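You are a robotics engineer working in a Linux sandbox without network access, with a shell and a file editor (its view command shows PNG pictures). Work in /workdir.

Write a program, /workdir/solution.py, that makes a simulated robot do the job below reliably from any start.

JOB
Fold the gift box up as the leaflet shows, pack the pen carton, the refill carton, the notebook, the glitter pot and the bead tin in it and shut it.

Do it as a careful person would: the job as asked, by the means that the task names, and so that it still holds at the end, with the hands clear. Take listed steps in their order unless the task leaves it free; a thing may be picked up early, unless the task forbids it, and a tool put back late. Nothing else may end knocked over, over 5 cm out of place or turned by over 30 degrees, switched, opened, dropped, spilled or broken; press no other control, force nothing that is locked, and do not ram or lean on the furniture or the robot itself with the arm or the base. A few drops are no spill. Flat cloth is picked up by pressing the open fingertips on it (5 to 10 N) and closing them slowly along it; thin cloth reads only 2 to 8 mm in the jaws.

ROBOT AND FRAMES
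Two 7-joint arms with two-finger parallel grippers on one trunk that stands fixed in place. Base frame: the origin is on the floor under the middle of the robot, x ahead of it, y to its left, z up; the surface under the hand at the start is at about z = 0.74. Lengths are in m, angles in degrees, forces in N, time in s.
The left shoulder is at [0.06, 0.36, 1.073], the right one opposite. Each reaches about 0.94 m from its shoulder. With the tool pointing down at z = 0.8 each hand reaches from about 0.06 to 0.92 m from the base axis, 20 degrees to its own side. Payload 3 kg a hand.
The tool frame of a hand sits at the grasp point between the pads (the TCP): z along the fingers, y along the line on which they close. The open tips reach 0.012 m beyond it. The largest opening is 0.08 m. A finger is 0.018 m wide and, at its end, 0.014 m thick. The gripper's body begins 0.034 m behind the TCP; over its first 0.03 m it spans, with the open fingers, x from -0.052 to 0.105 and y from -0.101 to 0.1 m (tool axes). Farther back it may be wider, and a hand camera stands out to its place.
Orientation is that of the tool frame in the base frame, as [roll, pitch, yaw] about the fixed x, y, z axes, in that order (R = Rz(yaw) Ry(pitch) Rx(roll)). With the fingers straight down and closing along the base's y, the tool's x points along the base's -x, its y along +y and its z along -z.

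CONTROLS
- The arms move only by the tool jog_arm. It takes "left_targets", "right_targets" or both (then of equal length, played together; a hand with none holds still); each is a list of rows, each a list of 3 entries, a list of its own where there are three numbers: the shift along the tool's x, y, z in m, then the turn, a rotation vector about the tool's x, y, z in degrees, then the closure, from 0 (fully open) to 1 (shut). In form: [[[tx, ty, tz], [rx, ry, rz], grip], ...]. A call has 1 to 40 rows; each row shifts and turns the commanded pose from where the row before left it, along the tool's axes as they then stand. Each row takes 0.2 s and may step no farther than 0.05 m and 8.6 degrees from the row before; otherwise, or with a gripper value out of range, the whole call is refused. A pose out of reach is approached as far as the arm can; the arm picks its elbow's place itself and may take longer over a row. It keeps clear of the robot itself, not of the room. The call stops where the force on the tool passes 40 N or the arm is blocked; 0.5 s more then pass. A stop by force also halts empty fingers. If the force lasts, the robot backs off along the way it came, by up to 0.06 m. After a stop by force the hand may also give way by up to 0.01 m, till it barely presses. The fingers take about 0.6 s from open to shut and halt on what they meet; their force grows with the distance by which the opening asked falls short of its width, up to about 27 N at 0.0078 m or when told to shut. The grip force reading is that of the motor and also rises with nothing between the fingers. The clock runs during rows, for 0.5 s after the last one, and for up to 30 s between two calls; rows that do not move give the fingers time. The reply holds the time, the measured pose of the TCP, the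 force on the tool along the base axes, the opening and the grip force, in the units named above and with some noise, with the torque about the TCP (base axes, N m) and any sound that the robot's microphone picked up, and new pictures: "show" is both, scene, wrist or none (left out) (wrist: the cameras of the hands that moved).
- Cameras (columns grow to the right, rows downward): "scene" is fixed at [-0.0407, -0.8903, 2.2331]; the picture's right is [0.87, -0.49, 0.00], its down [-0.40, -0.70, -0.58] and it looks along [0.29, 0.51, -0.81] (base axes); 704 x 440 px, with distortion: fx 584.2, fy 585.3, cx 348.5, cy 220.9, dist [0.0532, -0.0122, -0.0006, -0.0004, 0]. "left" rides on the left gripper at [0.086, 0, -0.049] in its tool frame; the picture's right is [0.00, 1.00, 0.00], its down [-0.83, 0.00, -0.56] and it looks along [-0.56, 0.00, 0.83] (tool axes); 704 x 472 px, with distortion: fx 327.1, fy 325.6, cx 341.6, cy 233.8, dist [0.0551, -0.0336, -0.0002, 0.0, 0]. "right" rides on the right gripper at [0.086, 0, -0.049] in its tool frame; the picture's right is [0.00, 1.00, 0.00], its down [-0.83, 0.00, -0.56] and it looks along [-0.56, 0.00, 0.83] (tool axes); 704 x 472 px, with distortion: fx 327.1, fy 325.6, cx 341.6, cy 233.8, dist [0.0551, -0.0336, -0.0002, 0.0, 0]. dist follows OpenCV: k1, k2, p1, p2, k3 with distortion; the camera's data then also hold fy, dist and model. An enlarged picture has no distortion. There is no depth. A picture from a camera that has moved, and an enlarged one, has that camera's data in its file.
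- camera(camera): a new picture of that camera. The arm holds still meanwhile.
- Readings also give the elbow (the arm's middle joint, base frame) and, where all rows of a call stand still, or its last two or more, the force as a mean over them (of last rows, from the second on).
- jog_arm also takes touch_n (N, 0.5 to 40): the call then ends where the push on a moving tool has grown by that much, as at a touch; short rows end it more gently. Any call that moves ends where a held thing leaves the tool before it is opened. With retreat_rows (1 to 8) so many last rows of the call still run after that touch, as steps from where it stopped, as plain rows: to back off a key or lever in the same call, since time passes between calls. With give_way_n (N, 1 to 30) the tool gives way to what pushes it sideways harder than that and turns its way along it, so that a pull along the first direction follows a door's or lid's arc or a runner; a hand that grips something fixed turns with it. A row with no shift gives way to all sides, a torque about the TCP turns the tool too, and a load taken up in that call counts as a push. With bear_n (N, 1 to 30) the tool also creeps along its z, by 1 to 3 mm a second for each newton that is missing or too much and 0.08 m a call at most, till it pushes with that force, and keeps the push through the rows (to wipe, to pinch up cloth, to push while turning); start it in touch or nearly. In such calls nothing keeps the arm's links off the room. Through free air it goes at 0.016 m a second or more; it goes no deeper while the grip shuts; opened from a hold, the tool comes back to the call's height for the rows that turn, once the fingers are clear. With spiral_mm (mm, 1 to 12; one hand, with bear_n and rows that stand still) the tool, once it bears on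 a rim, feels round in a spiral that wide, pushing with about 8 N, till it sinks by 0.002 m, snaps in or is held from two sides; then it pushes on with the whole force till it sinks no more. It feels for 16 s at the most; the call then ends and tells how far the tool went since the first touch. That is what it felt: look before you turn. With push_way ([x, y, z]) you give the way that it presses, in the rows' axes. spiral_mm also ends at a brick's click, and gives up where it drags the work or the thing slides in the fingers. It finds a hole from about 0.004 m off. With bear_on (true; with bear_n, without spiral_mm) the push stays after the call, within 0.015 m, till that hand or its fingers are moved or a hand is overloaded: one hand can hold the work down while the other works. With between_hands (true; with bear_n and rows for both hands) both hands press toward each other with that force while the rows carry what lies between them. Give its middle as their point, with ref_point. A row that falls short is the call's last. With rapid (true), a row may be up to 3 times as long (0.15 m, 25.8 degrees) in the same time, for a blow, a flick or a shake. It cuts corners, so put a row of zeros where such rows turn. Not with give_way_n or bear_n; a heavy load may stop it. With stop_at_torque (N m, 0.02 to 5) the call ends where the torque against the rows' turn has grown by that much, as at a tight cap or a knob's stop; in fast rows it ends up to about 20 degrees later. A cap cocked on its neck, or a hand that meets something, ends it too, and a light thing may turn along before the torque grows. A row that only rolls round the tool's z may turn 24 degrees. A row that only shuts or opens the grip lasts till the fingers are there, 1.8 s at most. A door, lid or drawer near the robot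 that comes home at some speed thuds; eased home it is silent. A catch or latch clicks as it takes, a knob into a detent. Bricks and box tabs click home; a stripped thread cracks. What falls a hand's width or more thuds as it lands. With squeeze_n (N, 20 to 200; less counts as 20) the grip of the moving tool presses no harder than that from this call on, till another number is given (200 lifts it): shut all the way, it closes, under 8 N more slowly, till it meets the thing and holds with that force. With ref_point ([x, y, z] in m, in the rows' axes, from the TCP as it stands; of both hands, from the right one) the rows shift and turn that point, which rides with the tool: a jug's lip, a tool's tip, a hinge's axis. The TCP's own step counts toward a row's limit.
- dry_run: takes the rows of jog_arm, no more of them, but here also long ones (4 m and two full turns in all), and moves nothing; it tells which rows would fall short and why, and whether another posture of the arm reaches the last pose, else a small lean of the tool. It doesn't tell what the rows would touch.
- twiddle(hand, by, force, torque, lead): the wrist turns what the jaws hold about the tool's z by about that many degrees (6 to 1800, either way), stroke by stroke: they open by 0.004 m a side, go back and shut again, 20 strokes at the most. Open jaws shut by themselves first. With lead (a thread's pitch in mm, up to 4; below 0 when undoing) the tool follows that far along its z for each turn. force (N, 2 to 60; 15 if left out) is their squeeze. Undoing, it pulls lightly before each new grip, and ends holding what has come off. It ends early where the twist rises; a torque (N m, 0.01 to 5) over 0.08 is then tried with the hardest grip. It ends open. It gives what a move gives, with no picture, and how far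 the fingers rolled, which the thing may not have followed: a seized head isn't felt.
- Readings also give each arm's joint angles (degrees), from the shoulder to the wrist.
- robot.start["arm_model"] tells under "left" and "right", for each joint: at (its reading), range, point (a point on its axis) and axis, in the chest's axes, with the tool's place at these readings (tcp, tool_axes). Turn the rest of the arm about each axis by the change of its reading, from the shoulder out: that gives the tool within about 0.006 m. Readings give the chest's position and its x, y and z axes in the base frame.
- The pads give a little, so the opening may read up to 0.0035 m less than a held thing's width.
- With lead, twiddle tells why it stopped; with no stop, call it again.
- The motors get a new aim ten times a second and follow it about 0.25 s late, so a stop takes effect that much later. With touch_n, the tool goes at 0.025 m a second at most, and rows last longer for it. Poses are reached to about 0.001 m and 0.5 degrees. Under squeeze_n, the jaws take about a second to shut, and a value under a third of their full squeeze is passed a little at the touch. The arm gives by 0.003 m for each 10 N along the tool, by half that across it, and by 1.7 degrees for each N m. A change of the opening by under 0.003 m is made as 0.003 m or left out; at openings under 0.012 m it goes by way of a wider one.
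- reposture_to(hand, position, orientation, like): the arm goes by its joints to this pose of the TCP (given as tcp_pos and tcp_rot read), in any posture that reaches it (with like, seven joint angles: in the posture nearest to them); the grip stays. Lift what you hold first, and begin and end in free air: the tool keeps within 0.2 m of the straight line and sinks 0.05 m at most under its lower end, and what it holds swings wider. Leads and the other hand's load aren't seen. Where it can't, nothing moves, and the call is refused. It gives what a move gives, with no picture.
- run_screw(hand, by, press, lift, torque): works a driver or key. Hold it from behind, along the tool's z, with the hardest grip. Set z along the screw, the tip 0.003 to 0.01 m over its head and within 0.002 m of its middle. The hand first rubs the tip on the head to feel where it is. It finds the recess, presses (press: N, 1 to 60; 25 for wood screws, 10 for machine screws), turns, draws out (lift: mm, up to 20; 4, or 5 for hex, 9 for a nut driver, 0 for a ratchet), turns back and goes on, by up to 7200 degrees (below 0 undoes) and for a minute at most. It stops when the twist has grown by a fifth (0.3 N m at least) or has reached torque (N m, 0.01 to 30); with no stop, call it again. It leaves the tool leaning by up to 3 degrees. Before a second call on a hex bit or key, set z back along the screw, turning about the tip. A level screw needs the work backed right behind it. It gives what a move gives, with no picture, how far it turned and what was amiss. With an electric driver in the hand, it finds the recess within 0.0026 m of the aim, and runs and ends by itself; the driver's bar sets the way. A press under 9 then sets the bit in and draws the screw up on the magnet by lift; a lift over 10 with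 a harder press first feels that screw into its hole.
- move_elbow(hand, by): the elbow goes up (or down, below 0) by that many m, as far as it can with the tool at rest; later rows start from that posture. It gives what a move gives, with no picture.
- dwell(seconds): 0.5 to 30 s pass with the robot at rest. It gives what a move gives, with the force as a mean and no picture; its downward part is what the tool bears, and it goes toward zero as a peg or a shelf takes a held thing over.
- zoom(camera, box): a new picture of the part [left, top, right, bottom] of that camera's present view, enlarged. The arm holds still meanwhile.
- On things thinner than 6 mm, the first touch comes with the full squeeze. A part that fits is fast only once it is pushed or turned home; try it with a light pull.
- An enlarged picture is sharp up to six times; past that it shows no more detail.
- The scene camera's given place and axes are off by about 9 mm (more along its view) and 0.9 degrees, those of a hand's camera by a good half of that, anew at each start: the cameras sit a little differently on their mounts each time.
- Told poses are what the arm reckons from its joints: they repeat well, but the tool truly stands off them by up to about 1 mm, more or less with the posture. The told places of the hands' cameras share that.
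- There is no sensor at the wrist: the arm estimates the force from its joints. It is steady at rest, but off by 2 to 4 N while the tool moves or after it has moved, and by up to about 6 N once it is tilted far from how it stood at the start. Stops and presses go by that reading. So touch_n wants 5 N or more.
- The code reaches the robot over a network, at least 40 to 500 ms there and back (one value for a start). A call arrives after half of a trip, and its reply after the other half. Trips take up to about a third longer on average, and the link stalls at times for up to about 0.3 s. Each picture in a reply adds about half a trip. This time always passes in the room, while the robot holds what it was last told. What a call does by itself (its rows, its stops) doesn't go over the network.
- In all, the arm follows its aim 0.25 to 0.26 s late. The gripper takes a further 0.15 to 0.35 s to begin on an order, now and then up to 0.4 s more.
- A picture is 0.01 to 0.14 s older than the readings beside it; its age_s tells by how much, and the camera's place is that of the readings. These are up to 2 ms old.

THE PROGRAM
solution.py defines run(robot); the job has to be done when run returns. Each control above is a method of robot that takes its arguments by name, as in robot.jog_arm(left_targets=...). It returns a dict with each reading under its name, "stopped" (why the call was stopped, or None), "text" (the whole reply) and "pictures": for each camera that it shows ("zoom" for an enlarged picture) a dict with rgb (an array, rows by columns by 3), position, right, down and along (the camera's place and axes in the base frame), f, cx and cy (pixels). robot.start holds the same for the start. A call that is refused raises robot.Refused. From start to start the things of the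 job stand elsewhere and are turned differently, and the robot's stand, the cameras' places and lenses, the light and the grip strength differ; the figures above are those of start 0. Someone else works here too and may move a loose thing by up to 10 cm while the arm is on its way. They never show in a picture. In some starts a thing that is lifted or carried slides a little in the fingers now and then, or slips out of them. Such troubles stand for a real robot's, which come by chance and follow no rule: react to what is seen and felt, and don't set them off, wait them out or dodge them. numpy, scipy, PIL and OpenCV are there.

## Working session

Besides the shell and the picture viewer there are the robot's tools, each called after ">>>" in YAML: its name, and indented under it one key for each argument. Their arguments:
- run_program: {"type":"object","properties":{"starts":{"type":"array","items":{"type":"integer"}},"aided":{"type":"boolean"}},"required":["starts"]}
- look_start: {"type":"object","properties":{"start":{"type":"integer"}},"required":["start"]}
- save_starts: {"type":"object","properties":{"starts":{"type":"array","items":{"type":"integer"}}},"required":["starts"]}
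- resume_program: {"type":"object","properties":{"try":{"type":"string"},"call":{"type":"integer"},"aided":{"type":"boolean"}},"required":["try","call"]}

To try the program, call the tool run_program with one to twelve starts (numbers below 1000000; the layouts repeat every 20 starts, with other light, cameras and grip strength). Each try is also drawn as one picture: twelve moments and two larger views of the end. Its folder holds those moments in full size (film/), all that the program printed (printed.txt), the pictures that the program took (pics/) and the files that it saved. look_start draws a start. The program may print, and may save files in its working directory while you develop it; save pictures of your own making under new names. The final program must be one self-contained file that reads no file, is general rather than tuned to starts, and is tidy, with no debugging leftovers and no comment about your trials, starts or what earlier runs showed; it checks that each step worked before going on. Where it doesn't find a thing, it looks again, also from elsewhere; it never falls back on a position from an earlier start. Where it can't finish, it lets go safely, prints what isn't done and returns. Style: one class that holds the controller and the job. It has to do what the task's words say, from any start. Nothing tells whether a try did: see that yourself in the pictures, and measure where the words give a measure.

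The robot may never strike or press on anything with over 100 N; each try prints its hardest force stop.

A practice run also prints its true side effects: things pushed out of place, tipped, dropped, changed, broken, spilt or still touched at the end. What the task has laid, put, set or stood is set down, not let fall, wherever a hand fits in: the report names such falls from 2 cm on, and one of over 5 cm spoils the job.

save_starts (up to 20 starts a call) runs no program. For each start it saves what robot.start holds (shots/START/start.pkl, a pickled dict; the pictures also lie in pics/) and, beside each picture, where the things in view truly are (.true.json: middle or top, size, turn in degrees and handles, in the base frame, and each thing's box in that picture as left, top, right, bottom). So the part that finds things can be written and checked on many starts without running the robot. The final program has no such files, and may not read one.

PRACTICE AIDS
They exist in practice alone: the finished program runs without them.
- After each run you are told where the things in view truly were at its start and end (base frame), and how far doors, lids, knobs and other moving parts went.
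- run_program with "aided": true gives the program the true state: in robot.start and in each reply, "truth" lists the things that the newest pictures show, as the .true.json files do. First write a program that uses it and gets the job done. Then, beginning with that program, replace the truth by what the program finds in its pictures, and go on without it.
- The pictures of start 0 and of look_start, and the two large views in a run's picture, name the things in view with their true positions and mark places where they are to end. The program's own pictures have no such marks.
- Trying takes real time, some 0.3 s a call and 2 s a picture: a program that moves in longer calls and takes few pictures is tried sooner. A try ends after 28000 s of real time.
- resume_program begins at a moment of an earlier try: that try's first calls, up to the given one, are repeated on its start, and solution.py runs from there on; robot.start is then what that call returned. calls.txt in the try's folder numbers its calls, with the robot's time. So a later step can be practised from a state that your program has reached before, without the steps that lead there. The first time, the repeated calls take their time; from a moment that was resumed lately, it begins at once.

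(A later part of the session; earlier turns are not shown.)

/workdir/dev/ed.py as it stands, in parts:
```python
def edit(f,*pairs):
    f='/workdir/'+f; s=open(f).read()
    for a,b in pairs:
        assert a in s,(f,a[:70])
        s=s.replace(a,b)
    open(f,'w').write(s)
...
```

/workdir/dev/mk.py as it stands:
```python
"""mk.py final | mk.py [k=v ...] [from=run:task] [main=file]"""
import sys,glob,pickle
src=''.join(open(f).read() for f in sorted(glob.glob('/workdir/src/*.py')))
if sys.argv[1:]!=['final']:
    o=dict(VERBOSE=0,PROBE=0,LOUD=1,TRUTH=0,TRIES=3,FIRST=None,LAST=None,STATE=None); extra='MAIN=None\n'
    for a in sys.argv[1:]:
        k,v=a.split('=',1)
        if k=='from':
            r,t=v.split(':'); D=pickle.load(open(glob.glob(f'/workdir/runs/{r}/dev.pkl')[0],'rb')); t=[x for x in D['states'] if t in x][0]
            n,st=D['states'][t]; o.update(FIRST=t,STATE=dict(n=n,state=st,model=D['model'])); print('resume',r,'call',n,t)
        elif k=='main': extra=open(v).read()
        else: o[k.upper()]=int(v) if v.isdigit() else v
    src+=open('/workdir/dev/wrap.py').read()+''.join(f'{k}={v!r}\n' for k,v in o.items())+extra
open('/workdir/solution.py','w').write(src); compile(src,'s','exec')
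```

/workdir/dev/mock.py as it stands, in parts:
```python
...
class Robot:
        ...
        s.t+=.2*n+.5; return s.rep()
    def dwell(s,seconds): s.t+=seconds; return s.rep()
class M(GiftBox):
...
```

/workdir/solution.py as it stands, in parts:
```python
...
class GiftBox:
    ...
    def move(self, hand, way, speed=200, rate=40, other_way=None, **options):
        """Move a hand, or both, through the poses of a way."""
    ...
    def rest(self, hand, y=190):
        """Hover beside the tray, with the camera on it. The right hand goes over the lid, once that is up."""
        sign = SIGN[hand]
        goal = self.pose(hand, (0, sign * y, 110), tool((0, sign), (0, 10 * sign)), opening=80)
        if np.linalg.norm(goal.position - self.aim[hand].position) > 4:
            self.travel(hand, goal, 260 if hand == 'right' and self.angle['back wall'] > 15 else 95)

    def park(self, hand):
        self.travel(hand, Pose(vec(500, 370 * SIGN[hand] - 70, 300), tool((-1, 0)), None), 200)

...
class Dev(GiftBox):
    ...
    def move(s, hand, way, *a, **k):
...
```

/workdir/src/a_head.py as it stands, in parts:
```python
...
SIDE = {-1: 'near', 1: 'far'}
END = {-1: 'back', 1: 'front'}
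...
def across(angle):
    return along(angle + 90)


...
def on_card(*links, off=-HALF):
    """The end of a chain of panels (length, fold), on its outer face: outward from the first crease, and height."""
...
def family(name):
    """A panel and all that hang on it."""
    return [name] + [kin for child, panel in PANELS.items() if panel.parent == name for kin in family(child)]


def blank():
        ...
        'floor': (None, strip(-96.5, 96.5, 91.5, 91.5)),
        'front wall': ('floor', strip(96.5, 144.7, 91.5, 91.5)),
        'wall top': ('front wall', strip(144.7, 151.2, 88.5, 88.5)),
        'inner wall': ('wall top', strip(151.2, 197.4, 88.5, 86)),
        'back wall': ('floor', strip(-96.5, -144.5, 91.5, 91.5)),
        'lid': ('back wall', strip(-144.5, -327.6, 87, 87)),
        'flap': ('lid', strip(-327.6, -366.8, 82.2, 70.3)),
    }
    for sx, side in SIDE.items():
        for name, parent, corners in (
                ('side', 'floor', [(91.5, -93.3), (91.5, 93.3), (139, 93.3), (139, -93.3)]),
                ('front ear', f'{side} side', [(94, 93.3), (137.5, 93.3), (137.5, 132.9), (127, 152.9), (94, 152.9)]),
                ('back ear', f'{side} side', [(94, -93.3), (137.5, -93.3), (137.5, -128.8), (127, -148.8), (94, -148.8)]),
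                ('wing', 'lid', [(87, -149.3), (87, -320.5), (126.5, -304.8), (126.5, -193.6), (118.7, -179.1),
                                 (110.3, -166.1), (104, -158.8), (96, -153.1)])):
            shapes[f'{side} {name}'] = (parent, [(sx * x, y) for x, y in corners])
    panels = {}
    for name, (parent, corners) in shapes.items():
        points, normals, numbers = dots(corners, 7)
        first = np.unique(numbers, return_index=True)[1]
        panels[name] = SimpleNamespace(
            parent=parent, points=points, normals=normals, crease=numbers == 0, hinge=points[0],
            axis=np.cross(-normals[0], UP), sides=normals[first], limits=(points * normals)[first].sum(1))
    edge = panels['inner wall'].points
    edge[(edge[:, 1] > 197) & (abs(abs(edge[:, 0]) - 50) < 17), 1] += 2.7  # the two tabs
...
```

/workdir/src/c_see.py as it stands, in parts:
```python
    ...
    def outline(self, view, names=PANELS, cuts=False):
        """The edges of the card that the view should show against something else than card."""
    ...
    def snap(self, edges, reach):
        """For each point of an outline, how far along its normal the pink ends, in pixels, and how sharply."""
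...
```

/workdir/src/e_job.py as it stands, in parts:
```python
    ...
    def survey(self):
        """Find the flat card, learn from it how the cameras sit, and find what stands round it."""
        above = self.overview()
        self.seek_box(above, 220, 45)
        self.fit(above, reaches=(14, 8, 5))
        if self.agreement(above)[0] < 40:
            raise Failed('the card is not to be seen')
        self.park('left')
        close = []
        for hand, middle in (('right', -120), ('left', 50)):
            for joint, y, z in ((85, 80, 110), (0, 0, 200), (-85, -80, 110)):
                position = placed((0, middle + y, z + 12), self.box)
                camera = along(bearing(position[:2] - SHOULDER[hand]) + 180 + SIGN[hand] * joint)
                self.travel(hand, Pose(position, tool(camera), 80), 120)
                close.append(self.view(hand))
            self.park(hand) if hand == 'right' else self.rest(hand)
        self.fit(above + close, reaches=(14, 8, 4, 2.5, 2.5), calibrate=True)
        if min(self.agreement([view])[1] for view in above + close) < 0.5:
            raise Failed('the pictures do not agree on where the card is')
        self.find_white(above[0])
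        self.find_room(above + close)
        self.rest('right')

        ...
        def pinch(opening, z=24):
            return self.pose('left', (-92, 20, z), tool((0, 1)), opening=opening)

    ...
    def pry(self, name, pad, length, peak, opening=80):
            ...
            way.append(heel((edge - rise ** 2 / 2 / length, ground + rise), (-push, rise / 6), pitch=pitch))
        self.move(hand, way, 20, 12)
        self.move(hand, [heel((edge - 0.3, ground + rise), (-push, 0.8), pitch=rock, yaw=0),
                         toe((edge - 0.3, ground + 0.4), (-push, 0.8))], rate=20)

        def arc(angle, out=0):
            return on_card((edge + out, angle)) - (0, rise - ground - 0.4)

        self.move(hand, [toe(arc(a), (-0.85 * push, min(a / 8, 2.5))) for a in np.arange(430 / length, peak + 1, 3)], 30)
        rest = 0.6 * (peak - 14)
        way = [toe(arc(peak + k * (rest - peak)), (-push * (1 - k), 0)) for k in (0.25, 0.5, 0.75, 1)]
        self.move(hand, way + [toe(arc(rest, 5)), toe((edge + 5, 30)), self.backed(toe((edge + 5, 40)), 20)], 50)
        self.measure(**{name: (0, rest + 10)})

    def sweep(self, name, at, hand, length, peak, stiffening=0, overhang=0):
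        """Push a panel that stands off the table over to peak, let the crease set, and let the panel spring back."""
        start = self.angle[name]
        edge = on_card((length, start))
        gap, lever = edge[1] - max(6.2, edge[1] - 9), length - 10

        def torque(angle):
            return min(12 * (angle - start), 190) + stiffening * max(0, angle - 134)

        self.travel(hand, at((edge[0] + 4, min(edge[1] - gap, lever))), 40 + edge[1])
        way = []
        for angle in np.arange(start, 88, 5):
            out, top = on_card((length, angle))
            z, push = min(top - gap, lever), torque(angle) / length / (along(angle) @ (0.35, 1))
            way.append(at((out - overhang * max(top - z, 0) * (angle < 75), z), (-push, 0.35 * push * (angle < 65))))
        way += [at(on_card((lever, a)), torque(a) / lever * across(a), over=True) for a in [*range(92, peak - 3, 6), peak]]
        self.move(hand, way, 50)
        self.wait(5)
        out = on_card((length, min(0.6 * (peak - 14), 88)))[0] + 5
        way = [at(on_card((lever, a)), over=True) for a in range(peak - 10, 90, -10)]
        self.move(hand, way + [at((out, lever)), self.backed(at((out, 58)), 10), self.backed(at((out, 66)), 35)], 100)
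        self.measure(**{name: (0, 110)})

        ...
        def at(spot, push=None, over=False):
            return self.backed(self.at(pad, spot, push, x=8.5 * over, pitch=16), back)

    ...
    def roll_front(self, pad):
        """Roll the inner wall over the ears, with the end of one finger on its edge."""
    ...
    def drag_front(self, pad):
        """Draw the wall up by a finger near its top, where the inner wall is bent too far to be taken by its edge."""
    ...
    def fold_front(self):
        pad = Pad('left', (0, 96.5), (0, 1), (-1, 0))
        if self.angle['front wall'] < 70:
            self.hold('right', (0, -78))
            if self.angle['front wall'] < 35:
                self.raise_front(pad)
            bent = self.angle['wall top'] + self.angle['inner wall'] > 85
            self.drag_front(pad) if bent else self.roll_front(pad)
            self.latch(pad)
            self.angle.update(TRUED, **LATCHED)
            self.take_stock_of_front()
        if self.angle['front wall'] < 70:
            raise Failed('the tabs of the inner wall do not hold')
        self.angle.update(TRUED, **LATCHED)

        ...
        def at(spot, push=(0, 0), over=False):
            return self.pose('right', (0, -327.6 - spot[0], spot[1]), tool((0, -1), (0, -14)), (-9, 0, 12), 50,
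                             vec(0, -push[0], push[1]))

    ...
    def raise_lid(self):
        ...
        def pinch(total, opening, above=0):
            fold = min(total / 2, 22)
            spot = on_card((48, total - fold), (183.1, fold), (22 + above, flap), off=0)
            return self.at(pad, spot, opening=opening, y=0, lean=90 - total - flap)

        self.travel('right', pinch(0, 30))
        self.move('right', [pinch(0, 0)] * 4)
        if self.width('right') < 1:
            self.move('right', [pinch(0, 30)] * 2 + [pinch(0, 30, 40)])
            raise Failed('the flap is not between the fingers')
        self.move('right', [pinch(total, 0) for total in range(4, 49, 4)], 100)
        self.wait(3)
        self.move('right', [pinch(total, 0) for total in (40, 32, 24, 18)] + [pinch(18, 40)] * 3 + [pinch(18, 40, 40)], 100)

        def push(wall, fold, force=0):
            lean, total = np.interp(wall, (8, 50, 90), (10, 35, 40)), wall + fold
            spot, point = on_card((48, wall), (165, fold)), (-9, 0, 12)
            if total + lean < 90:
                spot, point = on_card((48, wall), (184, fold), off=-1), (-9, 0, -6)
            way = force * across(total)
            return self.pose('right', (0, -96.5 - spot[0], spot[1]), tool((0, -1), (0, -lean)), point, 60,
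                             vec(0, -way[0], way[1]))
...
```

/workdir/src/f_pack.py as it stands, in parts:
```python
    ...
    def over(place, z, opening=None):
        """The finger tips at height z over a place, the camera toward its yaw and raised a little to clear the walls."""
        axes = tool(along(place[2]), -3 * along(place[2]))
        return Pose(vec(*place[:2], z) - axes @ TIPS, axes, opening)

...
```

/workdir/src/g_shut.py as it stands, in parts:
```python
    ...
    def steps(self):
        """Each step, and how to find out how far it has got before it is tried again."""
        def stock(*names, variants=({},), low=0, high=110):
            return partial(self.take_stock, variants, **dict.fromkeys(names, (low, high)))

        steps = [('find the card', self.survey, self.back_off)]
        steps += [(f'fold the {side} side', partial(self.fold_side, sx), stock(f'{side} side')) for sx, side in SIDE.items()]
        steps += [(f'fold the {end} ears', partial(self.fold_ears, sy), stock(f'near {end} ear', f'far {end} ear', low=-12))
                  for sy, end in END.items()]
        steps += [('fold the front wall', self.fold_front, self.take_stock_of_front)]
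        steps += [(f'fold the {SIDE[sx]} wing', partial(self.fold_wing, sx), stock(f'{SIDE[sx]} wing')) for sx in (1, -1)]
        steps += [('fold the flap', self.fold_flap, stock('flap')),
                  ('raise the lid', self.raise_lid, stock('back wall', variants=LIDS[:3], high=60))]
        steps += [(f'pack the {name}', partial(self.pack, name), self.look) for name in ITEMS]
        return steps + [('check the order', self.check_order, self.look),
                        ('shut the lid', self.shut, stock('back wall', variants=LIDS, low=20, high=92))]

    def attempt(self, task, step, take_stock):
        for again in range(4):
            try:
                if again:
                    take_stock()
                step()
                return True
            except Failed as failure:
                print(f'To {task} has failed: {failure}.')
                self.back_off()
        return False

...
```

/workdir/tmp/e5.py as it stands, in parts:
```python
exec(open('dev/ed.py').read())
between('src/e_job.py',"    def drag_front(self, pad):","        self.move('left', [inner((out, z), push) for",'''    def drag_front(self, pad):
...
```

```bash
cd /workdir; python3 dev/mk.py final; awk 'length>120{print FILENAME": "FNR": "length}' src/*.py; python3 -m pyflakes solution.py; cat src/c_see.py src/d_find.py
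```

```text
src/a_head.py: 176: 122
src/c_see.py: 158: 122
src/c_see.py: 231: 124
src/e_job.py: 153: 121
src/e_job.py: 174: 123
src/e_job.py: 383: 124
src/f_pack.py: 42: 121
src/g_shut.py: 97: 125
src/g_shut.py: 98: 124
src/g_shut.py: 101: 122

    # ---------------------------------------------------------------- seeing

    def view(self, hand):
        """A picture of a hand's camera, with a map of how pink it is. Burnt-out pixels count as half pink."""
        picture = self.call('camera', camera=hand)['pictures'][hand]
        return self.develop(hand, picture, self.measured(hand), self.width(hand), self.measured(OTHER[hand]))

    @staticmethod
    def develop(hand, picture, pose, width, other):
        rgb = cv2.GaussianBlur(picture['rgb'].astype(np.float32), (0, 0), 0.7)
        light = cv2.GaussianBlur(rgb.sum(2), (0, 0), 5) + 60
        pink = rgb @ np.float32([1, -1.6, 0.6]) / light / 0.08 + 0.5 * np.clip((rgb.min(2) - 235) / 15, 0, 1)
        return SimpleNamespace(hand=hand, picture=picture, rgb=rgb, pink=pink, pose=pose, width=width, other=other)

    def eye(self, view):
        """The camera's place and axes, corrected for the way it sits on its mount."""
        picture, mount = view.picture, self.mount[view.hand]
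        axes = np.array([picture['right'], picture['down'], picture['along']]).T
        return 1000 * np.array(picture['position']) - TABLE * UP + axes @ mount[:3], axes @ turn(mount[3:])

    def pixels(self, view, points):
        place, axes = self.eye(view)
        picture, seen = view.picture, (points - place) @ axes
        x, y = np.moveaxis(seen[..., :2] / np.maximum(seen[..., 2:], 1), -1, 0)
        k1, k2, p1, p2, k3 = picture.get('dist', np.zeros(5))
        r2 = np.minimum(x * x + y * y, 2)
        gain = 1 + r2 * (k1 + r2 * (k2 + r2 * k3))
        u, v = x * gain + 2 * p1 * x * y + p2 * (r2 + 2 * x * x), y * gain + p1 * (r2 + 2 * y * y) + 2 * p2 * x * y
        return np.stack([picture['cx'] + picture['f'] * u, picture['cy'] + picture.get('fy', picture['f']) * v], -1)

    def in_sight(self, view, points):
        """Which points lie in the picture and are hidden neither by the hand's fingers nor by the other hand."""
        uv = self.pixels(view, points)
        inside = ((uv > 4) & (uv < vec(*view.pink.shape[::-1]) - 5)).all(-1)
        position, axes = view.pose
        start, end = (self.eye(view)[0] - position) @ axes, (points - position) @ axes
        for x in (-9, 9):
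            share = (start[0] - x) / np.maximum(start[0] - end[..., 0], 1e-3)
            y, z = (start[k] + share * (end[..., k] - start[k]) for k in (1, 2))
            gap = abs(y) - view.width / 2
            inside &= ~((share < 1) & (z < 15) & (gap > -3) & (gap < 17 + 0.4 * (12 - z)))
        position, axes = view.other
        start, way = (self.eye(view)[0] - position) @ axes, (points - self.eye(view)[0]) @ axes + 1e-9
        for low, high in HAND_HULL:
            ends = np.stack([(low - start) / way, (high - start) / way])
            inside &= np.maximum(ends.min(0).max(-1), 0) > np.minimum(ends.max(0).min(-1), 1)
        return inside

    @staticmethod
    def sample(image, uv):
        return cv2.remap(image, np.clip(uv, -9, 9999).astype(np.float32), None, cv2.INTER_LINEAR,
                         borderMode=cv2.BORDER_REPLICATE)

    def plan_view(self, view, middle, reach, height, scale):
        """The picture as seen straight from above on a level plane; rows follow y, columns x."""
        steps = np.arange(-reach, reach + 0.1, scale)
        x, y = np.meshgrid(middle[0] + steps, middle[1] + steps)
        points = np.stack([x, y, np.full_like(x, height)], -1)
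        uv = self.pixels(view, points)
        return self.sample(view.rgb, uv), self.sample(view.pink, uv), self.in_sight(view, points)

    @staticmethod
    def edge_ways(rgb, seen):
        """Direction of the edge at each pixel, as cosine and sine of twice its angle, faded out where it is weak."""
        image = np.log(rgb + 25)
        dx, dy = (cv2.Sobel(image, cv2.CV_32F, 1 - k, k) for k in (0, 1))
        strength = ((dx * dx + dy * dy).sum(2) + 0.12) / np.maximum(seen, 1e-6)
        return np.dstack([(dx * dx - dy * dy).sum(2), (2 * dx * dy).sum(2)]) / strength[..., None]

    @staticmethod
    def match(maps, pattern, middle, scale, yaws):
        """The best place for a pattern on plan views. pattern(yaw) gives points and their weights in each map."""
        maps, best = maps.astype(np.float32), (-np.inf, None)
        for yaw in yaws:
            points, weights = pattern(yaw)
            cells = np.round(placed(points, (0, 0, yaw))[:, 1::-1] / scale).astype(int)
            size = abs(cells).max(0)
            kernel = np.zeros((*(2 * size + 1), maps.shape[2]), np.float32)
            np.add.at(kernel, tuple((cells + size).T), weights)
            score = sum(cv2.filter2D(maps[..., k], -1, kernel[..., k], borderType=cv2.BORDER_CONSTANT)
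                        for k in range(maps.shape[2]))
            _, top, _, cell = cv2.minMaxLoc(score)
            if top > best[0]:
                best = top, vec(*(middle[:2] + (vec(*cell) - (len(score) - 1) / 2) * scale), yaw)
        return best

    # ---------------------------------------------------------------- finding the box

    def shape(self):
        """For each panel, the turn and shift that take it from the flat card to where it is now."""
        frames = {}
        for name, panel in PANELS.items():
            if panel.parent is None:
                frames[name] = placed(np.eye(3), (0, 0, self.box[2])).T, vec(*self.box[:2], HALF)
            else:
                (axes, origin), fold = frames[panel.parent], turn(panel.axis * self.angle[name])
                frames[name] = axes @ fold, origin + axes @ (panel.hinge - fold @ panel.hinge)
        return frames

    @staticmethod
    def first_hit(frames, eye, points):
        """How far toward each point a ray goes until it meets the card, 1 being at the point."""
        nearest = np.full(len(points), np.inf)
        for name, (axes, origin) in frames.items():
            start, way = (eye - origin) @ axes, (points - eye) @ axes
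            share = -start[2] / (way[:, 2] + 1e-9)
            inside = ((start + share[:, None] * way) @ PANELS[name].sides.T < PANELS[name].limits + 1).all(1)
            nearest = np.where(inside & (share > 0), np.minimum(nearest, share), nearest)
        return nearest

    def outline(self, view, names=PANELS, cuts=False):
        """The edges of the card that the view should show against something else than card."""
        frames, eye, parts = self.shape(), self.eye(view)[0], []
        for name in names:
            panel, (axes, origin) = PANELS[name], frames[name]
            toward = unit((eye - origin) @ axes - panel.points)
            outward = unit(np.cross(np.cross(panel.normals, UP), toward))
            outward *= np.sign((outward * panel.normals).sum(1))[:, None]
            local = panel.points + HALF * np.where(panel.crease[:, None], outward, UP * np.sign(toward[:, 2:]))
            cut = ~panel.crease & ((toward * panel.normals).sum(1) > 0.5) & cuts
            parts.append((np.full(len(local), name, object), local, local @ axes.T + origin, outward @ axes.T,
                          np.cross(panel.normals, UP) @ axes.T, cut, abs(toward[:, 2]) > 0.12))
        if 'floor' in names:
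            (axes, origin), (local, inward, _) = frames['floor'], SLOTS
            local, near = local + HALF * UP, np.linalg.norm(eye - placed((0, 90, 0), self.box)) < 300
            parts.append((np.full(len(local), 'floor', object), local, local @ axes.T + origin, -inward @ axes.T,
                          np.cross(inward, UP) @ axes.T, np.full(len(local), True), np.full(len(local), near)))
        owner, local, points, outward, tangent, cut, facing = (np.concatenate(part) for part in zip(*parts))
        distance = np.linalg.norm(points - eye, axis=1)
        clear = np.isinf(self.first_hit(frames, eye, points + outward * (3 + distance / 150)[:, None]))
        clear |= cut & ((1 - self.first_hit(frames, eye, points)) * distance < 2)
        keep = clear & facing & self.in_sight(view, points)
        points, uv = points[keep], self.pixels(view, points[keep])
        normal = unit(self.pixels(view, points + tangent[keep]) - uv)[:, ::-1] * (1, -1)
        normal *= np.sign(((self.pixels(view, points + outward[keep]) - uv) * normal).sum(1))[:, None]
        return SimpleNamespace(view=view, owner=owner[keep], local=local[keep], points=points, uv=uv, normal=normal,
                               scale=distance[keep] / view.picture['f'])

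    def snap(self, edges, reach):
        """For each point of an outline, how far along its normal the pink ends, in pixels, and how sharply."""
        if not len(edges.uv):
            return np.zeros(0), np.zeros(0)
        limit = np.maximum(reach / edges.scale, 1.5)
        steps = np.arange(-np.ceil(min(limit.max(), 30)) - 2, np.ceil(min(limit.max(), 30)) + 2.1, 0.5)
        tangent = edges.normal[:, ::-1] * (1, -1)
        line = edges.uv[:, None] + steps[:, None] * edges.normal[:, None]
        pink = sum(self.sample(edges.view.pink, line + k * tangent[:, None]) for k in (-2, 0, 2)) / 3
        drop, steps = pink[:, :-6] - pink[:, 6:], steps[3:-3]
        drop = np.where(pink[:, 6:] < np.maximum(0.7 * pink[:, :-6], 0.55), drop, 0)
        best = np.argmax(np.where(abs(steps) <= limit[:, None], drop, -9), 1)
        rows = np.arange(len(best))
        near = np.clip(best[:, None] + np.arange(-3, 4), 0, len(steps) - 1)
        weight = np.maximum(drop[rows[:, None], near] - 0.5 * drop[rows, best][:, None], 0) + 1e-6
        return (steps[near] * weight).sum(1) / weight.sum(1), np.clip(drop[rows, best] / 0.45, 0, 1)

    def fit(self, views, loose=(), reaches=(8, 4, 2.5), calibrate=False):
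        """Lay the model on the pictures, by the place of the box and its folds, of which the loose ones are little known.

        The cameras may shift a little to suit; to calibrate, they may shift more, and the shift is kept.
        """
        def take(values):
            self.box = values[:3]
            self.angle.update(zip(hinges, values[3:]))
            self.mount = dict(zip(HANDS, values[-12:].reshape(2, 6)))

        def offsets(values):
            take(values)
            frames, rows = self.shape(), []
            for edges in found:
                points = np.empty_like(edges.local)
                for name in set(edges.owner):
                    mine = edges.owner == name
                    points[mine] = edges.local[mine] @ frames[name][0].T + frames[name][1]
                rows.append(((self.pixels(edges.view, points) - edges.uv) * edges.normal).sum(1))
            return np.concatenate(rows)

        hinges, mount = [name for name in PANELS if self.angle[name] or name in loose], self.mount
        values = guess = np.r_[self.box, [self.angle[name] for name in hinges], mount['left'], mount['right']]
        doubt = np.r_[vec(5, 5, 1.5) / (4 if self.held else 1), [5 if name in loose else 2 for name in hinges],
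                      np.repeat([0.4, 0.12] * 2, 3) * (8 if calibrate else 1)]
        for reach in reaches:
            found = [self.outline(view) for view in views]
            shift, sharp = np.hstack([self.snap(edges, reach) for edges in found])
            noise = np.hypot(0.5, 0.5 / np.concatenate([edges.scale for edges in found])) * reach / 2.5
            slope = np.stack([offsets(values + nudge) for nudge in np.diag(doubt / 100)], 1) * 100 / noise[:, None]
            step = np.zeros(len(values))
            for _ in range(15):
                weighted = slope.T * 0.3 * sharp * (sharp > 0.4) / (1 + (slope @ step - shift / noise) ** 2)
                step = np.linalg.solve(weighted @ slope + np.eye(len(step)),
                                       weighted @ (shift / noise) + (guess - values) / doubt)
            values = values + step * doubt
            take(values)
        if not calibrate:
            self.mount = mount

    def agreement(self, views, names=PANELS, cuts=False):
        """How many points of the model's outline the pictures bear out, and their share of those not burnt out."""
        good = known = 0
        for edges in (self.outline(view, names, cuts) for view in views):
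            if len(edges.uv):
                sharp = self.snap(edges, 1.5)[1] > 0.4
                burnt = self.sample(edges.view.rgb, (edges.uv - 2 * edges.normal)[None])[0].min(1) > 230
                good, known = good + sharp.sum(), known + (sharp | ~burnt).sum()
        return good, good / max(known, 1)

    def seek_box(self, views, reach, swing):
        """Try places and turns round the expected one, and keep that which shows pink inside the outline only."""
        outlines, best = [self.outline(view) for view in views], (-np.inf, None)
        steps = np.arange(-reach, reach + 1, 8)
        shifts = np.stack([*np.meshgrid(steps, steps), np.zeros((len(steps),) * 2)], -1).reshape(-1, 1, 3)
        middle = vec(*self.box[:2], 0)
        for yaw in np.arange(-swing, swing + 1, 2.5):
            score = np.zeros(len(shifts))
            for edges in (edges for edges in outlines if len(edges.uv)):
                points = (edges.points[::2] - middle) @ spin(yaw).T + middle + shifts
                uv, gap = self.pixels(edges.view, points), (7 / edges.scale[:, None] * edges.normal)[::2]
                inner, outer = (np.clip(self.sample(edges.view.pink, uv + k * gap), 0.2, 0.8) for k in (-1, 1))
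                score += ((inner - outer) * self.in_sight(edges.view, points)).sum(1)
            if score.max() > best[0]:
                best = score.max(), self.box + shifts[score.argmax(), 0] + yaw * UP
        self.box = best[1]

    def gauge(self, views, name, low, high, variants):
        """Find the fold of a panel between two angles, and which variant of the folds beyond it suits best."""
        angles, found = np.arange(low, high + 1, 2.0), []
        for variant in variants:
            scores = []
            for angle in angles:
                self.angle.update({name: angle, **variant})
                scores.append(sum((self.snap(self.outline(view, family(name), True), 1)[1] - 0.35).sum() for view in views))
            scores = np.convolve(np.pad(scores, 1, 'edge'), [1, 2, 1], 'valid')
            found.append((scores.max(), {name: angles[scores.argmax()], **variant}))
        self.angle.update(max(found, key=lambda pair: pair[0])[1])

    # ---------------------------------------------------------------- finding the other things

    def edge_map(self, views, middle, reach, height):
        """The edges that the views agree on in a level plane, at 2 mm a pixel. Those of pink things count less."""
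        total, count = 0, 0
        for view in views:
            rgb, pink, seen = self.plan_view(view, middle, reach, height, 2)
            seen = cv2.erode(np.uint8(seen), np.ones((7, 7))) > 0
            weight = 1 - 0.4 * cv2.dilate(np.float32(pink > 0.75), np.ones((7, 7)))
            total = total + self.edge_ways(cv2.GaussianBlur(rgb, (0, 0), 0.8), seen) * weight[..., None]
            count = count + seen
        return total / np.maximum(count, 1)[..., None]

    @staticmethod
    def edge_pattern(points, normals):
        def pattern(yaw):
            twice = 2 * np.radians(bearing(normals.T) + yaw)
            return points, np.stack([np.cos(twice), np.sin(twice)], 1) / len(points)
        return pattern

    def find_white(self, view):
        """The camera's colour cast, from the pale and grey things in its view."""
        rgb = view.rgb.reshape(-1, 3)
        rgb = rgb[(np.ptp(rgb, axis=1) < 0.3 * rgb.max(1)) & (rgb.min(1) > 70) & (rgb.max(1) < 240)]
        if len(rgb):
            self.white = np.median(rgb / rgb.mean(1, keepdims=True), 0)

    def find_room(self, views):
        """The table's near edge, the line that the leaflet stands on, and the board."""
        middle, reach = vec(600, 0), 560
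        xs = middle[0] + np.arange(-reach, reach + 1, 2)
        ground = self.edge_map(views, middle, reach, 0)
        profile = np.percentile(cv2.blur(ground[..., 0], (1, 41)), 65, axis=0) * (xs < self.box[0] - 60)
        self.table_edge = xs[profile > 0.6 * profile.max()].max() - 2
        pattern = self.edge_pattern(*dots(oblong(*BOARD[:2]), 4)[:2])
        self.board = self.match(self.edge_map(views, middle, reach, BOARD[2]), pattern, middle, 2, range(0, 180, 2))[1]
        grid = np.stack([*np.meshgrid(xs, xs - middle[0] + middle[1]), np.zeros((len(xs),) * 2)], -1)
        beyond = self.in_box(grid)[..., 0]
        ground *= ((beyond > 100) & (beyond < 480) & (outside(grid, self.board, BOARD) > 20))[..., None]
        line = np.outer(np.arange(-0.5, 0.5, 0.01) * LEAFLET[0], (0, 1, 0))
        pattern = self.edge_pattern(line, np.tile(vec(1, 0, 0), (len(line), 1)))
        self.leaflet = self.match(ground, pattern, middle, 2, range(-40, 41))[1]

    def find_item(self, name, view, middle, reach, floor, yaws=np.arange(0, 180, 3)):
        """Score (2 at best) and place of an item that lies at the height floor within reach of middle."""
        (length, width, height), hues, _ = ITEMS[name]
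        corners = [along(a) * length / 2 for a in range(0, 360, 10)] if length == width else oblong(length, width)
        points, normals, _ = dots(corners, 2)

        def search(middle, reach, scale, yaws):
            eye = self.eye(view)[0] - vec(*middle[:2], floor)
            parallax = vec(*eye[:2], 0) * height / eye[2]

            def pattern(yaw):
                ways = self.edge_pattern(points, normals)(yaw)[1]
                foot = parallax @ spin(yaw)
                outer = points + 2.5 * normals + np.outer(normals @ foot > 0, foot)
                weights = np.zeros((3, len(points), 3))
                weights[0, :, :2], weights[1, :, 2], weights[2, :, 2] = ways, 1 / len(points), -1 / len(points)
                weights[2] *= hues is not None
                return np.vstack([points, points - 1.5 * normals, outer]), weights.reshape(-1, 3)

            rgb, _, seen = self.plan_view(view, middle, reach + length / 2, floor + height, scale)
            hue, tint, light = cv2.split(cv2.cvtColor(rgb / self.white, cv2.COLOR_RGB2HSV))
            board = (hue > 205) * (hue < 240) * np.clip((190 - light) / 40, 0, 1)
            tint = np.clip((tint - 0.1 - 0.14 * board) / 0.12, 0, 1) * (tint * light > 14)
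            colour = 0.5 - tint if hues is None else tint * (hue > hues[0]) * (hue < hues[1])
            ways = self.edge_ways(cv2.GaussianBlur(rgb, (0, 0), 0.8 / scale), seen)
            return self.match(np.dstack([ways, colour * seen]), pattern, middle, scale, yaws)

        place = search(middle, reach, 1.25, [0] if length == width else yaws)[1]
        return search(place, 12, 0.75, [0] if length == width else place[2] + np.arange(-3, 3.1, 0.5))
python3.13: No module named pyflakes
```

```bash
cd /workdir; cat > tmp/e6.py <<'EOF'
exec(open('dev/ed.py').read())
edit('src/a_head.py',("""(137.5, -128.8), (127, -148.8), (94, -148.8)]),""","""(137.5, -128.8), (127, -148.8),
                                              (94, -148.8)]),"""))
edit('src/c_see.py',("""Lay the model on the pictures, by the place of the box and its folds, of which the loose ones are little known.""",
"""Lay the model on the pictures, by the place of the box and its folds. The loose folds are little known."""),
("""                scores.append(sum((self.snap(self.outline(view, family(name), True), 1)[1] - 0.35).sum() for view in views))
""","""                outlines = [self.outline(view, family(name), True) for view in views]
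                scores.append(sum((self.snap(edges, 1)[1] - 0.35).sum() for edges in outlines))
"""))
edit('src/e_job.py',
("""        self.move(hand, [toe(arc(a), (-0.85 * push, min(a / 8, 2.5))) for a in np.arange(430 / length, peak + 1, 3)], 30)
""","""        angles = np.arange(430 / length, peak + 1, 3)
        self.move(hand, [toe(arc(angle), (-0.85 * push, min(angle / 8, 2.5))) for angle in angles], 30)
"""),
("""        way += [at(on_card((lever, a)), torque(a) / lever * across(a), over=True) for a in [*range(92, peak - 3, 6), peak]]
""","""        for angle in [*range(92, peak - 3, 6), peak]:
            way.append(at(on_card((lever, angle)), torque(angle) / lever * across(angle), over=True))
"""),
("""        self.move('right', [pinch(total, 0) for total in (40, 32, 24, 18)] + [pinch(18, 40)] * 3 + [pinch(18, 40, 40)], 100)
""","""        way = [pinch(total, 0) for total in (40, 32, 24, 18)]
        self.move('right', way + [pinch(18, 40)] * 3 + [pinch(18, 40, 40)], 100)
"""),
("""            bent = self.angle['wall top'] + self.angle['inner wall'] > 85
            self.drag_front(pad) if bent else self.roll_front(pad)
""","""            if self.angle['wall top'] + self.angle['inner wall'] < 85:
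                self.roll_front(pad)
            else:
                self.drag_front(pad)
"""),
("""            self.park(hand) if hand == 'right' else self.rest(hand)
""","""            if hand == 'right':
                self.park(hand)
        self.rest('left')
"""))
edit('src/f_pack.py',("the camera toward its yaw and raised a little to clear the walls.","the camera toward its yaw and raised to clear the walls."))
edit('src/g_shut.py',
("""        steps += [(f'fold the {side} side', partial(self.fold_side, sx), stock(f'{side} side')) for sx, side in SIDE.items()]
        steps += [(f'fold the {end} ears', partial(self.fold_ears, sy), stock(f'near {end} ear', f'far {end} ear', low=-12))
                  for sy, end in END.items()]
        steps += [('fold the front wall', self.fold_front, self.take_stock_of_front)]
        steps += [(f'fold the {SIDE[sx]} wing', partial(self.fold_wing, sx), stock(f'{SIDE[sx]} wing')) for sx in (1, -1)]
""","""        for sx, side in SIDE.items():
            steps += [(f'fold the {side} side', partial(self.fold_side, sx), stock(f'{side} side'))]
        for sy, end in END.items():
            ears = [f'{side} {end} ear' for side in SIDE.values()]
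            steps += [(f'fold the {end} ears', partial(self.fold_ears, sy), stock(*ears, low=-12))]
        steps += [('fold the front wall', self.fold_front, self.take_stock_of_front)]
        for sx, side in reversed(SIDE.items()):
            steps += [(f'fold the {side} wing', partial(self.fold_wing, sx), stock(f'{side} wing'))]
"""),
("""            except Failed as failure:
                print(f'To {task} has failed: {failure}.')""","""            except (Failed, ValueError) as failure:
                print(f'Could not {task}: {failure}.')"""))
EOF
python3 tmp/e6.py; python3 dev/mk.py final; awk 'length>120{print FILENAME": "FNR": "length}' src/*.py; python3 dev/mock.py | tail -2; python3 - <<'EOF'
import ast,re
s=open('/workdir/solution.py').read(); t=ast.parse(s)
for n in ast.walk(t):
    if isinstance(n,ast.FunctionDef) and len(re.findall(r'\b'+n.name+r'\b',s))<2: print('unused',n.name)
for n in t.body:
    if isinstance(n,ast.Assign):
        k=n.targets[0].id
        if len(re.findall(r'\b'+k+r'\b',s))<2: print('unused',k)
EOF
tail -5 solution.py
```

```text
find the card 19 36 | fold the near side 51 50 | fold the far side 95 66 | fold the back ears 113 37 | fold the front ears 134 41 | fold the front wall 178 74 | fold the far wing 209 50 | fold the near wing 241 48 | unused __init__
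        print(f'Not done: {", ".join(step[0] for step in steps)}.' if steps else 'The box is folded, packed and shut.')


def run(robot):
    GiftBox(robot).run()
Traceback (most recent call last):
  File "/workdir/dev/mock.py", line 32, in <module>
    r=Robot(); M(r).run(); print(r.t)
               ~~~~~~~~^^
  File "<string>", line 1438, in run
  File "/workdir/dev/mock.py", line 31, in attempt
    t0=s.robot.t; r=super().attempt(t,*a); print(t,s.robot.n,round(s.robot.t-t0),end=' | '); return r
                    ~~~~~~~~~~~~~~~^^^^^^
  File "<string>", line 1429, in attempt
  File "<string>", line 1081, in fold_flap
  File "<string>", line 358, in swing_elbow_out
  File "<string>", line 218, in call
AttributeError: 'Robot' object has no attribute 'reposture_to'
```

```bash
cd /workdir; sed -i 's/^    def dwell(s,seconds)/    def reposture_to(s,**k): return s.rep()\n    def dwell(s,seconds)/' dev/mock.py; python3 dev/mock.py | tail -2; python3 dev/mk.py final; cp solution.py tmp/final1.py
```

```text
find the card 19 36 | fold the near side 51 50 | fold the far side 95 66 | fold the back ears 113 37 | fold the front ears 134 41 | fold the front wall 178 74 | fold the far wing 209 50 | fold the near wing 241 48 | fold the flap 269 52 | raise the lid 290 48 | pack the pen carton 310 31 | pack the refill carton 328 28 | pack the notebook 341 22 | pack the glitter pot 354 22 | pack the bead tin 367 23 | check the order 369 3 | shut the lid 402 59 | The box is folded, packed and shut.
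689.8000000000018
```

>>> run_program:
  starts: [121,135,120,133,122,123,125,127,128,129,136,137]

```text
start 121: the program ran to its end; ended at 857 s after 504 calls; force stops 1, the hardest at 40 N; side effects: none; picture: runs/105_start121/film.png
truly, at the start (base frame, m): gift box middle [0.478, -0.153, 0.741], turned 180.0 degrees; pen carton middle [0.537, 0.231, 0.768], turned -85.0 degrees; gift box inside top [0.478, -0.154, 0.743], turned 180.0 degrees; refill carton middle [0.479, 0.234, 0.766], turned -82.0 degrees; notebook middle [0.382, 0.261, 0.766], turned -79.0 degrees; glitter pot middle [0.418, 0.172, 0.767], turned -83.0 degrees; bead tin middle [0.343, 0.163, 0.767], turned -83.0 degrees; gift box leaflet middle [0.713, -0.212, 0.873], turned -93.0 degrees; gift box left side middle [0.594, -0.154, 0.741], turned to 0.0 degrees (shut 90.0, open 0.0); gift box front wall middle [0.479, -0.032, 0.741], turned to -0.0 degrees (shut 90.0, open 0.0); gift box wall top middle [0.479, -0.004, 0.741], turned to -0.0 degrees (shut 90.0, open 0.0); gift box left front ear middle [0.595, -0.031, 0.741], turned to -0.0 degrees (shut 90.0, open 0.0); gift box back wall middle [0.477, -0.273, 0.741], turned to -0.0 degrees (shut 90.0, open 0.0); gift box right side middle [0.363, -0.152, 0.741], turned to 0.0 degrees (shut 90.0, open 0.0); gift box inner wall middle [0.48, 0.022, 0.741], turned to 0.0 degrees (shut 90.0, open 0.0); gift box left back ear middle [0.593, -0.274, 0.741], turned to 0.0 degrees (shut 90.0, open 0.0)
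truly, at the end (base frame, m): gift box middle [0.422, -0.119, 0.741], turned 178.0 degrees; gift box wall top middle [0.425, -0.026, 0.79], turned to 88.7 degrees (shut 90.0, open 0.0); gift box front wall middle [0.425, -0.022, 0.766], turned to 89.4 degrees (shut 90.0, open 0.0); gift box inner wall middle [0.425, -0.029, 0.766], turned to 90.5 degrees (shut 90.0, open 0.0); gift box lid flap middle [0.425, -0.034, 0.77], turned to 86.9 degrees (shut 90.0, open 0.0); order board middle [0.432, 0.219, 0.749], turned -83.0 degrees; gift box lid middle [0.421, -0.126, 0.789], turned to 92.6 degrees (shut 90.0, open 0.0); gift box right lid wing middle [0.334, -0.12, 0.771], turned to 88.5 degrees (shut 90.0, open 0.0); gift box right side middle [0.33, -0.116, 0.766], turned to 89.5 degrees (shut 90.0, open 0.0); gift box left lid wing middle [0.509, -0.126, 0.771], turned to 88.5 degrees (shut 90.0, open 0.0); gift box left side middle [0.513, -0.122, 0.766], turned to 89.5 degrees (shut 90.0, open 0.0); gift box back wall middle [0.418, -0.217, 0.766], turned to 87.3 degrees (shut 90.0, open 0.0); gift box right back ear middle [0.354, -0.21, 0.766], turned to 89.4 degrees (shut 90.0, open 0.0); gift box leaflet middle [0.713, -0.212, 0.873], turned -93.0 degrees
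truly, parts that move: gift box left side turns from 90 (shut) to 0 (open) degrees: 0 at the start, 0 to 145.9 on the way, 89.5 at the end; gift box front wall turns from 90 (shut) to 0 (open) degrees: -0 at the start, -0 to 89.5 on the way, 89.4 at the end; gift box wall top turns from 90 (shut) to 0 (open) degrees: -0 at the start, -0 to 91.4 on the way, 88.7 at the end; gift box left front ear turns from 90 (shut) to 0 (open) degrees: -0 at the start, -27.1 to 155 on the way, 89.6 at the end; gift box back wall turns from 90 (shut) to 0 (open) degrees: -0 at the start, -0.2 to 90.5 on the way, 87.3 at the end; gift box right side turns from 90 (shut) to 0 (open) degrees: 0 at the start, 0 to 145.7 on the way, 89.5 at the end; gift box inner wall turns from 90 (shut) to 0 (open) degrees: 0 at the start, 0 to 101.6 on the way, 90.5 at the end; gift box left back ear turns from 90 (shut) to 0 (open) degrees: 0 at the start, -27 to 152.5 on the way, 89.4 at the end
Could not fold the front wall: stopped in row 8 (left hand): the force on the tool changed by as much as was asked; the commanded pose now lies on the row's line, as far along as the tool got.
Could not fold the front wall: stopped in row 8 (left hand): the force on the tool changed by as much as was asked; the commanded pose now lies on the row's line, as far along as the tool got.
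Could not fold the near wing: stopped in row 5 (left hand): the force on the tool passed its limit at 40 N (the readings are from after the stop); the commanded pose is now the measured one.
The box is folded, packed and shut.

start 135: the program ran to its end; ended at 868 s after 505 calls; force stops 0; side effects: none; picture: runs/105_start135/film.png
truly, at the start (base frame, m): gift box middle [0.41, -0.128, 0.741], turned -168.0 degrees; pen carton middle [0.436, 0.179, 0.768], turned 97.0 degrees; gift box inside top [0.41, -0.13, 0.743], turned -168.0 degrees; refill carton middle [0.494, 0.178, 0.766], turned 99.0 degrees; notebook middle [0.591, 0.154, 0.766], turned 103.0 degrees; glitter pot middle [0.552, 0.243, 0.767], turned 99.0 degrees; bead tin middle [0.627, 0.254, 0.767], turned 99.0 degrees; order board middle [0.54, 0.195, 0.749], turned 99.0 degrees; gift box leaflet middle [0.697, -0.218, 0.873], turned -85.0 degrees; gift box left side middle [0.523, -0.104, 0.741], turned to 0.0 degrees (shut 90.0, open 0.0); gift box left back ear middle [0.548, -0.222, 0.741], turned to 0.0 degrees (shut 90.0, open 0.0); gift box left front ear middle [0.498, 0.016, 0.741], turned to -0.0 degrees (shut 90.0, open 0.0); gift box back wall middle [0.435, -0.246, 0.741], turned to -0.0 degrees (shut 90.0, open 0.0); gift box left lid wing middle [0.562, -0.341, 0.741], turned to 0.0 degrees (shut 90.0, open 0.0); gift box front wall middle [0.386, -0.01, 0.741], turned to -0.0 degrees (shut 90.0, open 0.0); gift box wall top middle [0.38, 0.017, 0.741], turned to -0.0 degrees (shut 90.0, open 0.0)
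truly, at the end (base frame, m): gift box middle [0.386, -0.134, 0.741], turned 178.0 degrees; gift box wall top middle [0.39, -0.041, 0.79], turned to 88.8 degrees (shut 90.0, open 0.0); gift box front wall middle [0.39, -0.037, 0.766], turned to 89.4 degrees (shut 90.0, open 0.0); gift box inner wall middle [0.389, -0.045, 0.766], turned to 90.4 degrees (shut 90.0, open 0.0); gift box lid flap middle [0.389, -0.049, 0.77], turned to 86.9 degrees (shut 90.0, open 0.0); gift box lid middle [0.386, -0.141, 0.79], turned to 92.6 degrees (shut 90.0, open 0.0); gift box right lid wing middle [0.299, -0.135, 0.771], turned to 89.7 degrees (shut 90.0, open 0.0); gift box right side middle [0.295, -0.131, 0.766], turned to 89.4 degrees (shut 90.0, open 0.0); gift box left lid wing middle [0.474, -0.141, 0.771], turned to 88.4 degrees (shut 90.0, open 0.0); order board middle [0.54, 0.195, 0.749], turned 99.0 degrees; gift box left side middle [0.478, -0.137, 0.766], turned to 89.2 degrees (shut 90.0, open 0.0); gift box back wall middle [0.383, -0.232, 0.766], turned to 87.3 degrees (shut 90.0, open 0.0); gift box leaflet middle [0.697, -0.218, 0.873], turned -85.0 degrees
truly, parts that move: gift box left side turns from 90 (shut) to 0 (open) degrees: 0 at the start, 0 to 145.8 on the way, 89.2 at the end; gift box left back ear turns from 90 (shut) to 0 (open) degrees: 0 at the start, -26.7 to 154 on the way, 89.4 at the end; gift box left front ear turns from 90 (shut) to 0 (open) degrees: -0 at the start, -26.8 to 151.9 on the way, 89.6 at the end; gift box back wall turns from 90 (shut) to 0 (open) degrees: -0 at the start, -0.2 to 90.5 on the way, 87.3 at the end; gift box left lid wing turns from 90 (shut) to 0 (open) degrees: 0 at the start, 0 to 152.4 on the way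, 88.4 at the end; gift box front wall turns from 90 (shut) to 0 (open) degrees: -0 at the start, -0 to 89.5 on the way, 89.4 at the end; gift box wall top turns from 90 (shut) to 0 (open) degrees: -0 at the start, -0 to 90.1 on the way, 88.8 at the end; gift box inner wall turns from 90 (shut) to 0 (open) degrees: 0 at the start, 0 to 103.9 on the way, 90.4 at the end
The box is folded, packed and shut.

start 120: the program ran to its end; ended at 766 s after 413 calls; force stops 0; side effects: none; picture: runs/105_start120/film.png
truly, at the start (base frame, m): gift box middle [0.577, -0.106, 0.741], turned 148.0 degrees; pen carton middle [0.563, 0.401, 0.768], turned -28.0 degrees; gift box inside top [0.576, -0.107, 0.743], turned 148.0 degrees; refill carton middle [0.529, 0.354, 0.766], turned -25.0 degrees; notebook middle [0.455, 0.287, 0.766], turned -22.0 degrees; glitter pot middle [0.549, 0.269, 0.767], turned -26.0 degrees; bead tin middle [0.517, 0.201, 0.767], turned -26.0 degrees; order board middle [0.518, 0.306, 0.749], turned -26.0 degrees; gift box leaflet middle [0.886, -0.069, 0.873], turned -95.0 degrees; gift box front wall middle [0.641, -0.003, 0.741], turned to -0.0 degrees (shut 90.0, open 0.0); gift box wall top middle [0.655, 0.02, 0.741], turned to -0.0 degrees (shut 90.0, open 0.0); gift box left front ear middle [0.739, -0.064, 0.741], turned to -0.0 degrees (shut 90.0, open 0.0); gift box inner wall middle [0.67, 0.043, 0.741], turned to 0.0 degrees (shut 90.0, open 0.0); gift box left side middle [0.674, -0.167, 0.741], turned to 0.0 degrees (shut 90.0, open 0.0); gift box right front ear middle [0.544, 0.059, 0.741], turned to -0.0 degrees (shut 90.0, open 0.0); gift box right side middle [0.479, -0.044, 0.741], turned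 to 0.0 degrees (shut 90.0, open 0.0)
truly, at the end (base frame, m): gift box middle [0.536, -0.074, 0.741], turned 174.0 degrees; gift box wall top middle [0.546, 0.019, 0.79], turned to 85.9 degrees (shut 90.0, open 0.0); gift box front wall middle [0.546, 0.023, 0.766], turned to 89.4 degrees (shut 90.0, open 0.0); gift box inner wall middle [0.545, 0.015, 0.766], turned to 93.2 degrees (shut 90.0, open 0.0); gift box lid flap middle [0.545, 0.011, 0.77], turned to 87.1 degrees (shut 90.0, open 0.0); gift box lid middle [0.536, -0.081, 0.79], turned to 92.5 degrees (shut 90.0, open 0.0); order board middle [0.518, 0.306, 0.749], turned -26.0 degrees; gift box left lid wing middle [0.623, -0.086, 0.771], turned to 89.4 degrees (shut 90.0, open 0.0); gift box right lid wing middle [0.449, -0.069, 0.771], turned to 90.1 degrees (shut 90.0, open 0.0); gift box left side middle [0.628, -0.083, 0.766], turned to 89.3 degrees (shut 90.0, open 0.0); gift box right side middle [0.445, -0.065, 0.766], turned to 89.3 degrees (shut 90.0, open 0.0); gift box back wall middle [0.527, -0.171, 0.766], turned to 87.3 degrees (shut 90.0, open 0.0); gift box leaflet middle [0.886, -0.069, 0.873], turned -95.0 degrees
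truly, parts that move: gift box front wall turns from 90 (shut) to 0 (open) degrees: -0 at the start, -0 to 90 on the way, 89.4 at the end; gift box wall top turns from 90 (shut) to 0 (open) degrees: -0 at the start, -0 to 87 on the way, 85.9 at the end; gift box left front ear turns from 90 (shut) to 0 (open) degrees: -0 at the start, -27 to 154.3 on the way, 89.6 at the end; gift box inner wall turns from 90 (shut) to 0 (open) degrees: 0 at the start, 0 to 110.6 on the way, 93.2 at the end; gift box left side turns from 90 (shut) to 0 (open) degrees: 0 at the start, 0 to 145.9 on the way, 89.3 at the end; gift box right front ear turns from 90 (shut) to 0 (open) degrees: -0 at the start, -25.8 to 152.3 on the way, 89.6 at the end; gift box right side turns from 90 (shut) to 0 (open) degrees: 0 at the start, 0 to 145.4 on the way, 89.3 at the end; gift box back wall turns from 90 (shut) to 0 (open) degrees: -0 at the start, -0.2 to 90.5 on the way, 87.3 at the end
The box is folded, packed and shut.

start 133: the program ran to its end; ended at 805 s after 424 calls; force stops 0; side effects: none; picture: runs/105_start133/film.png
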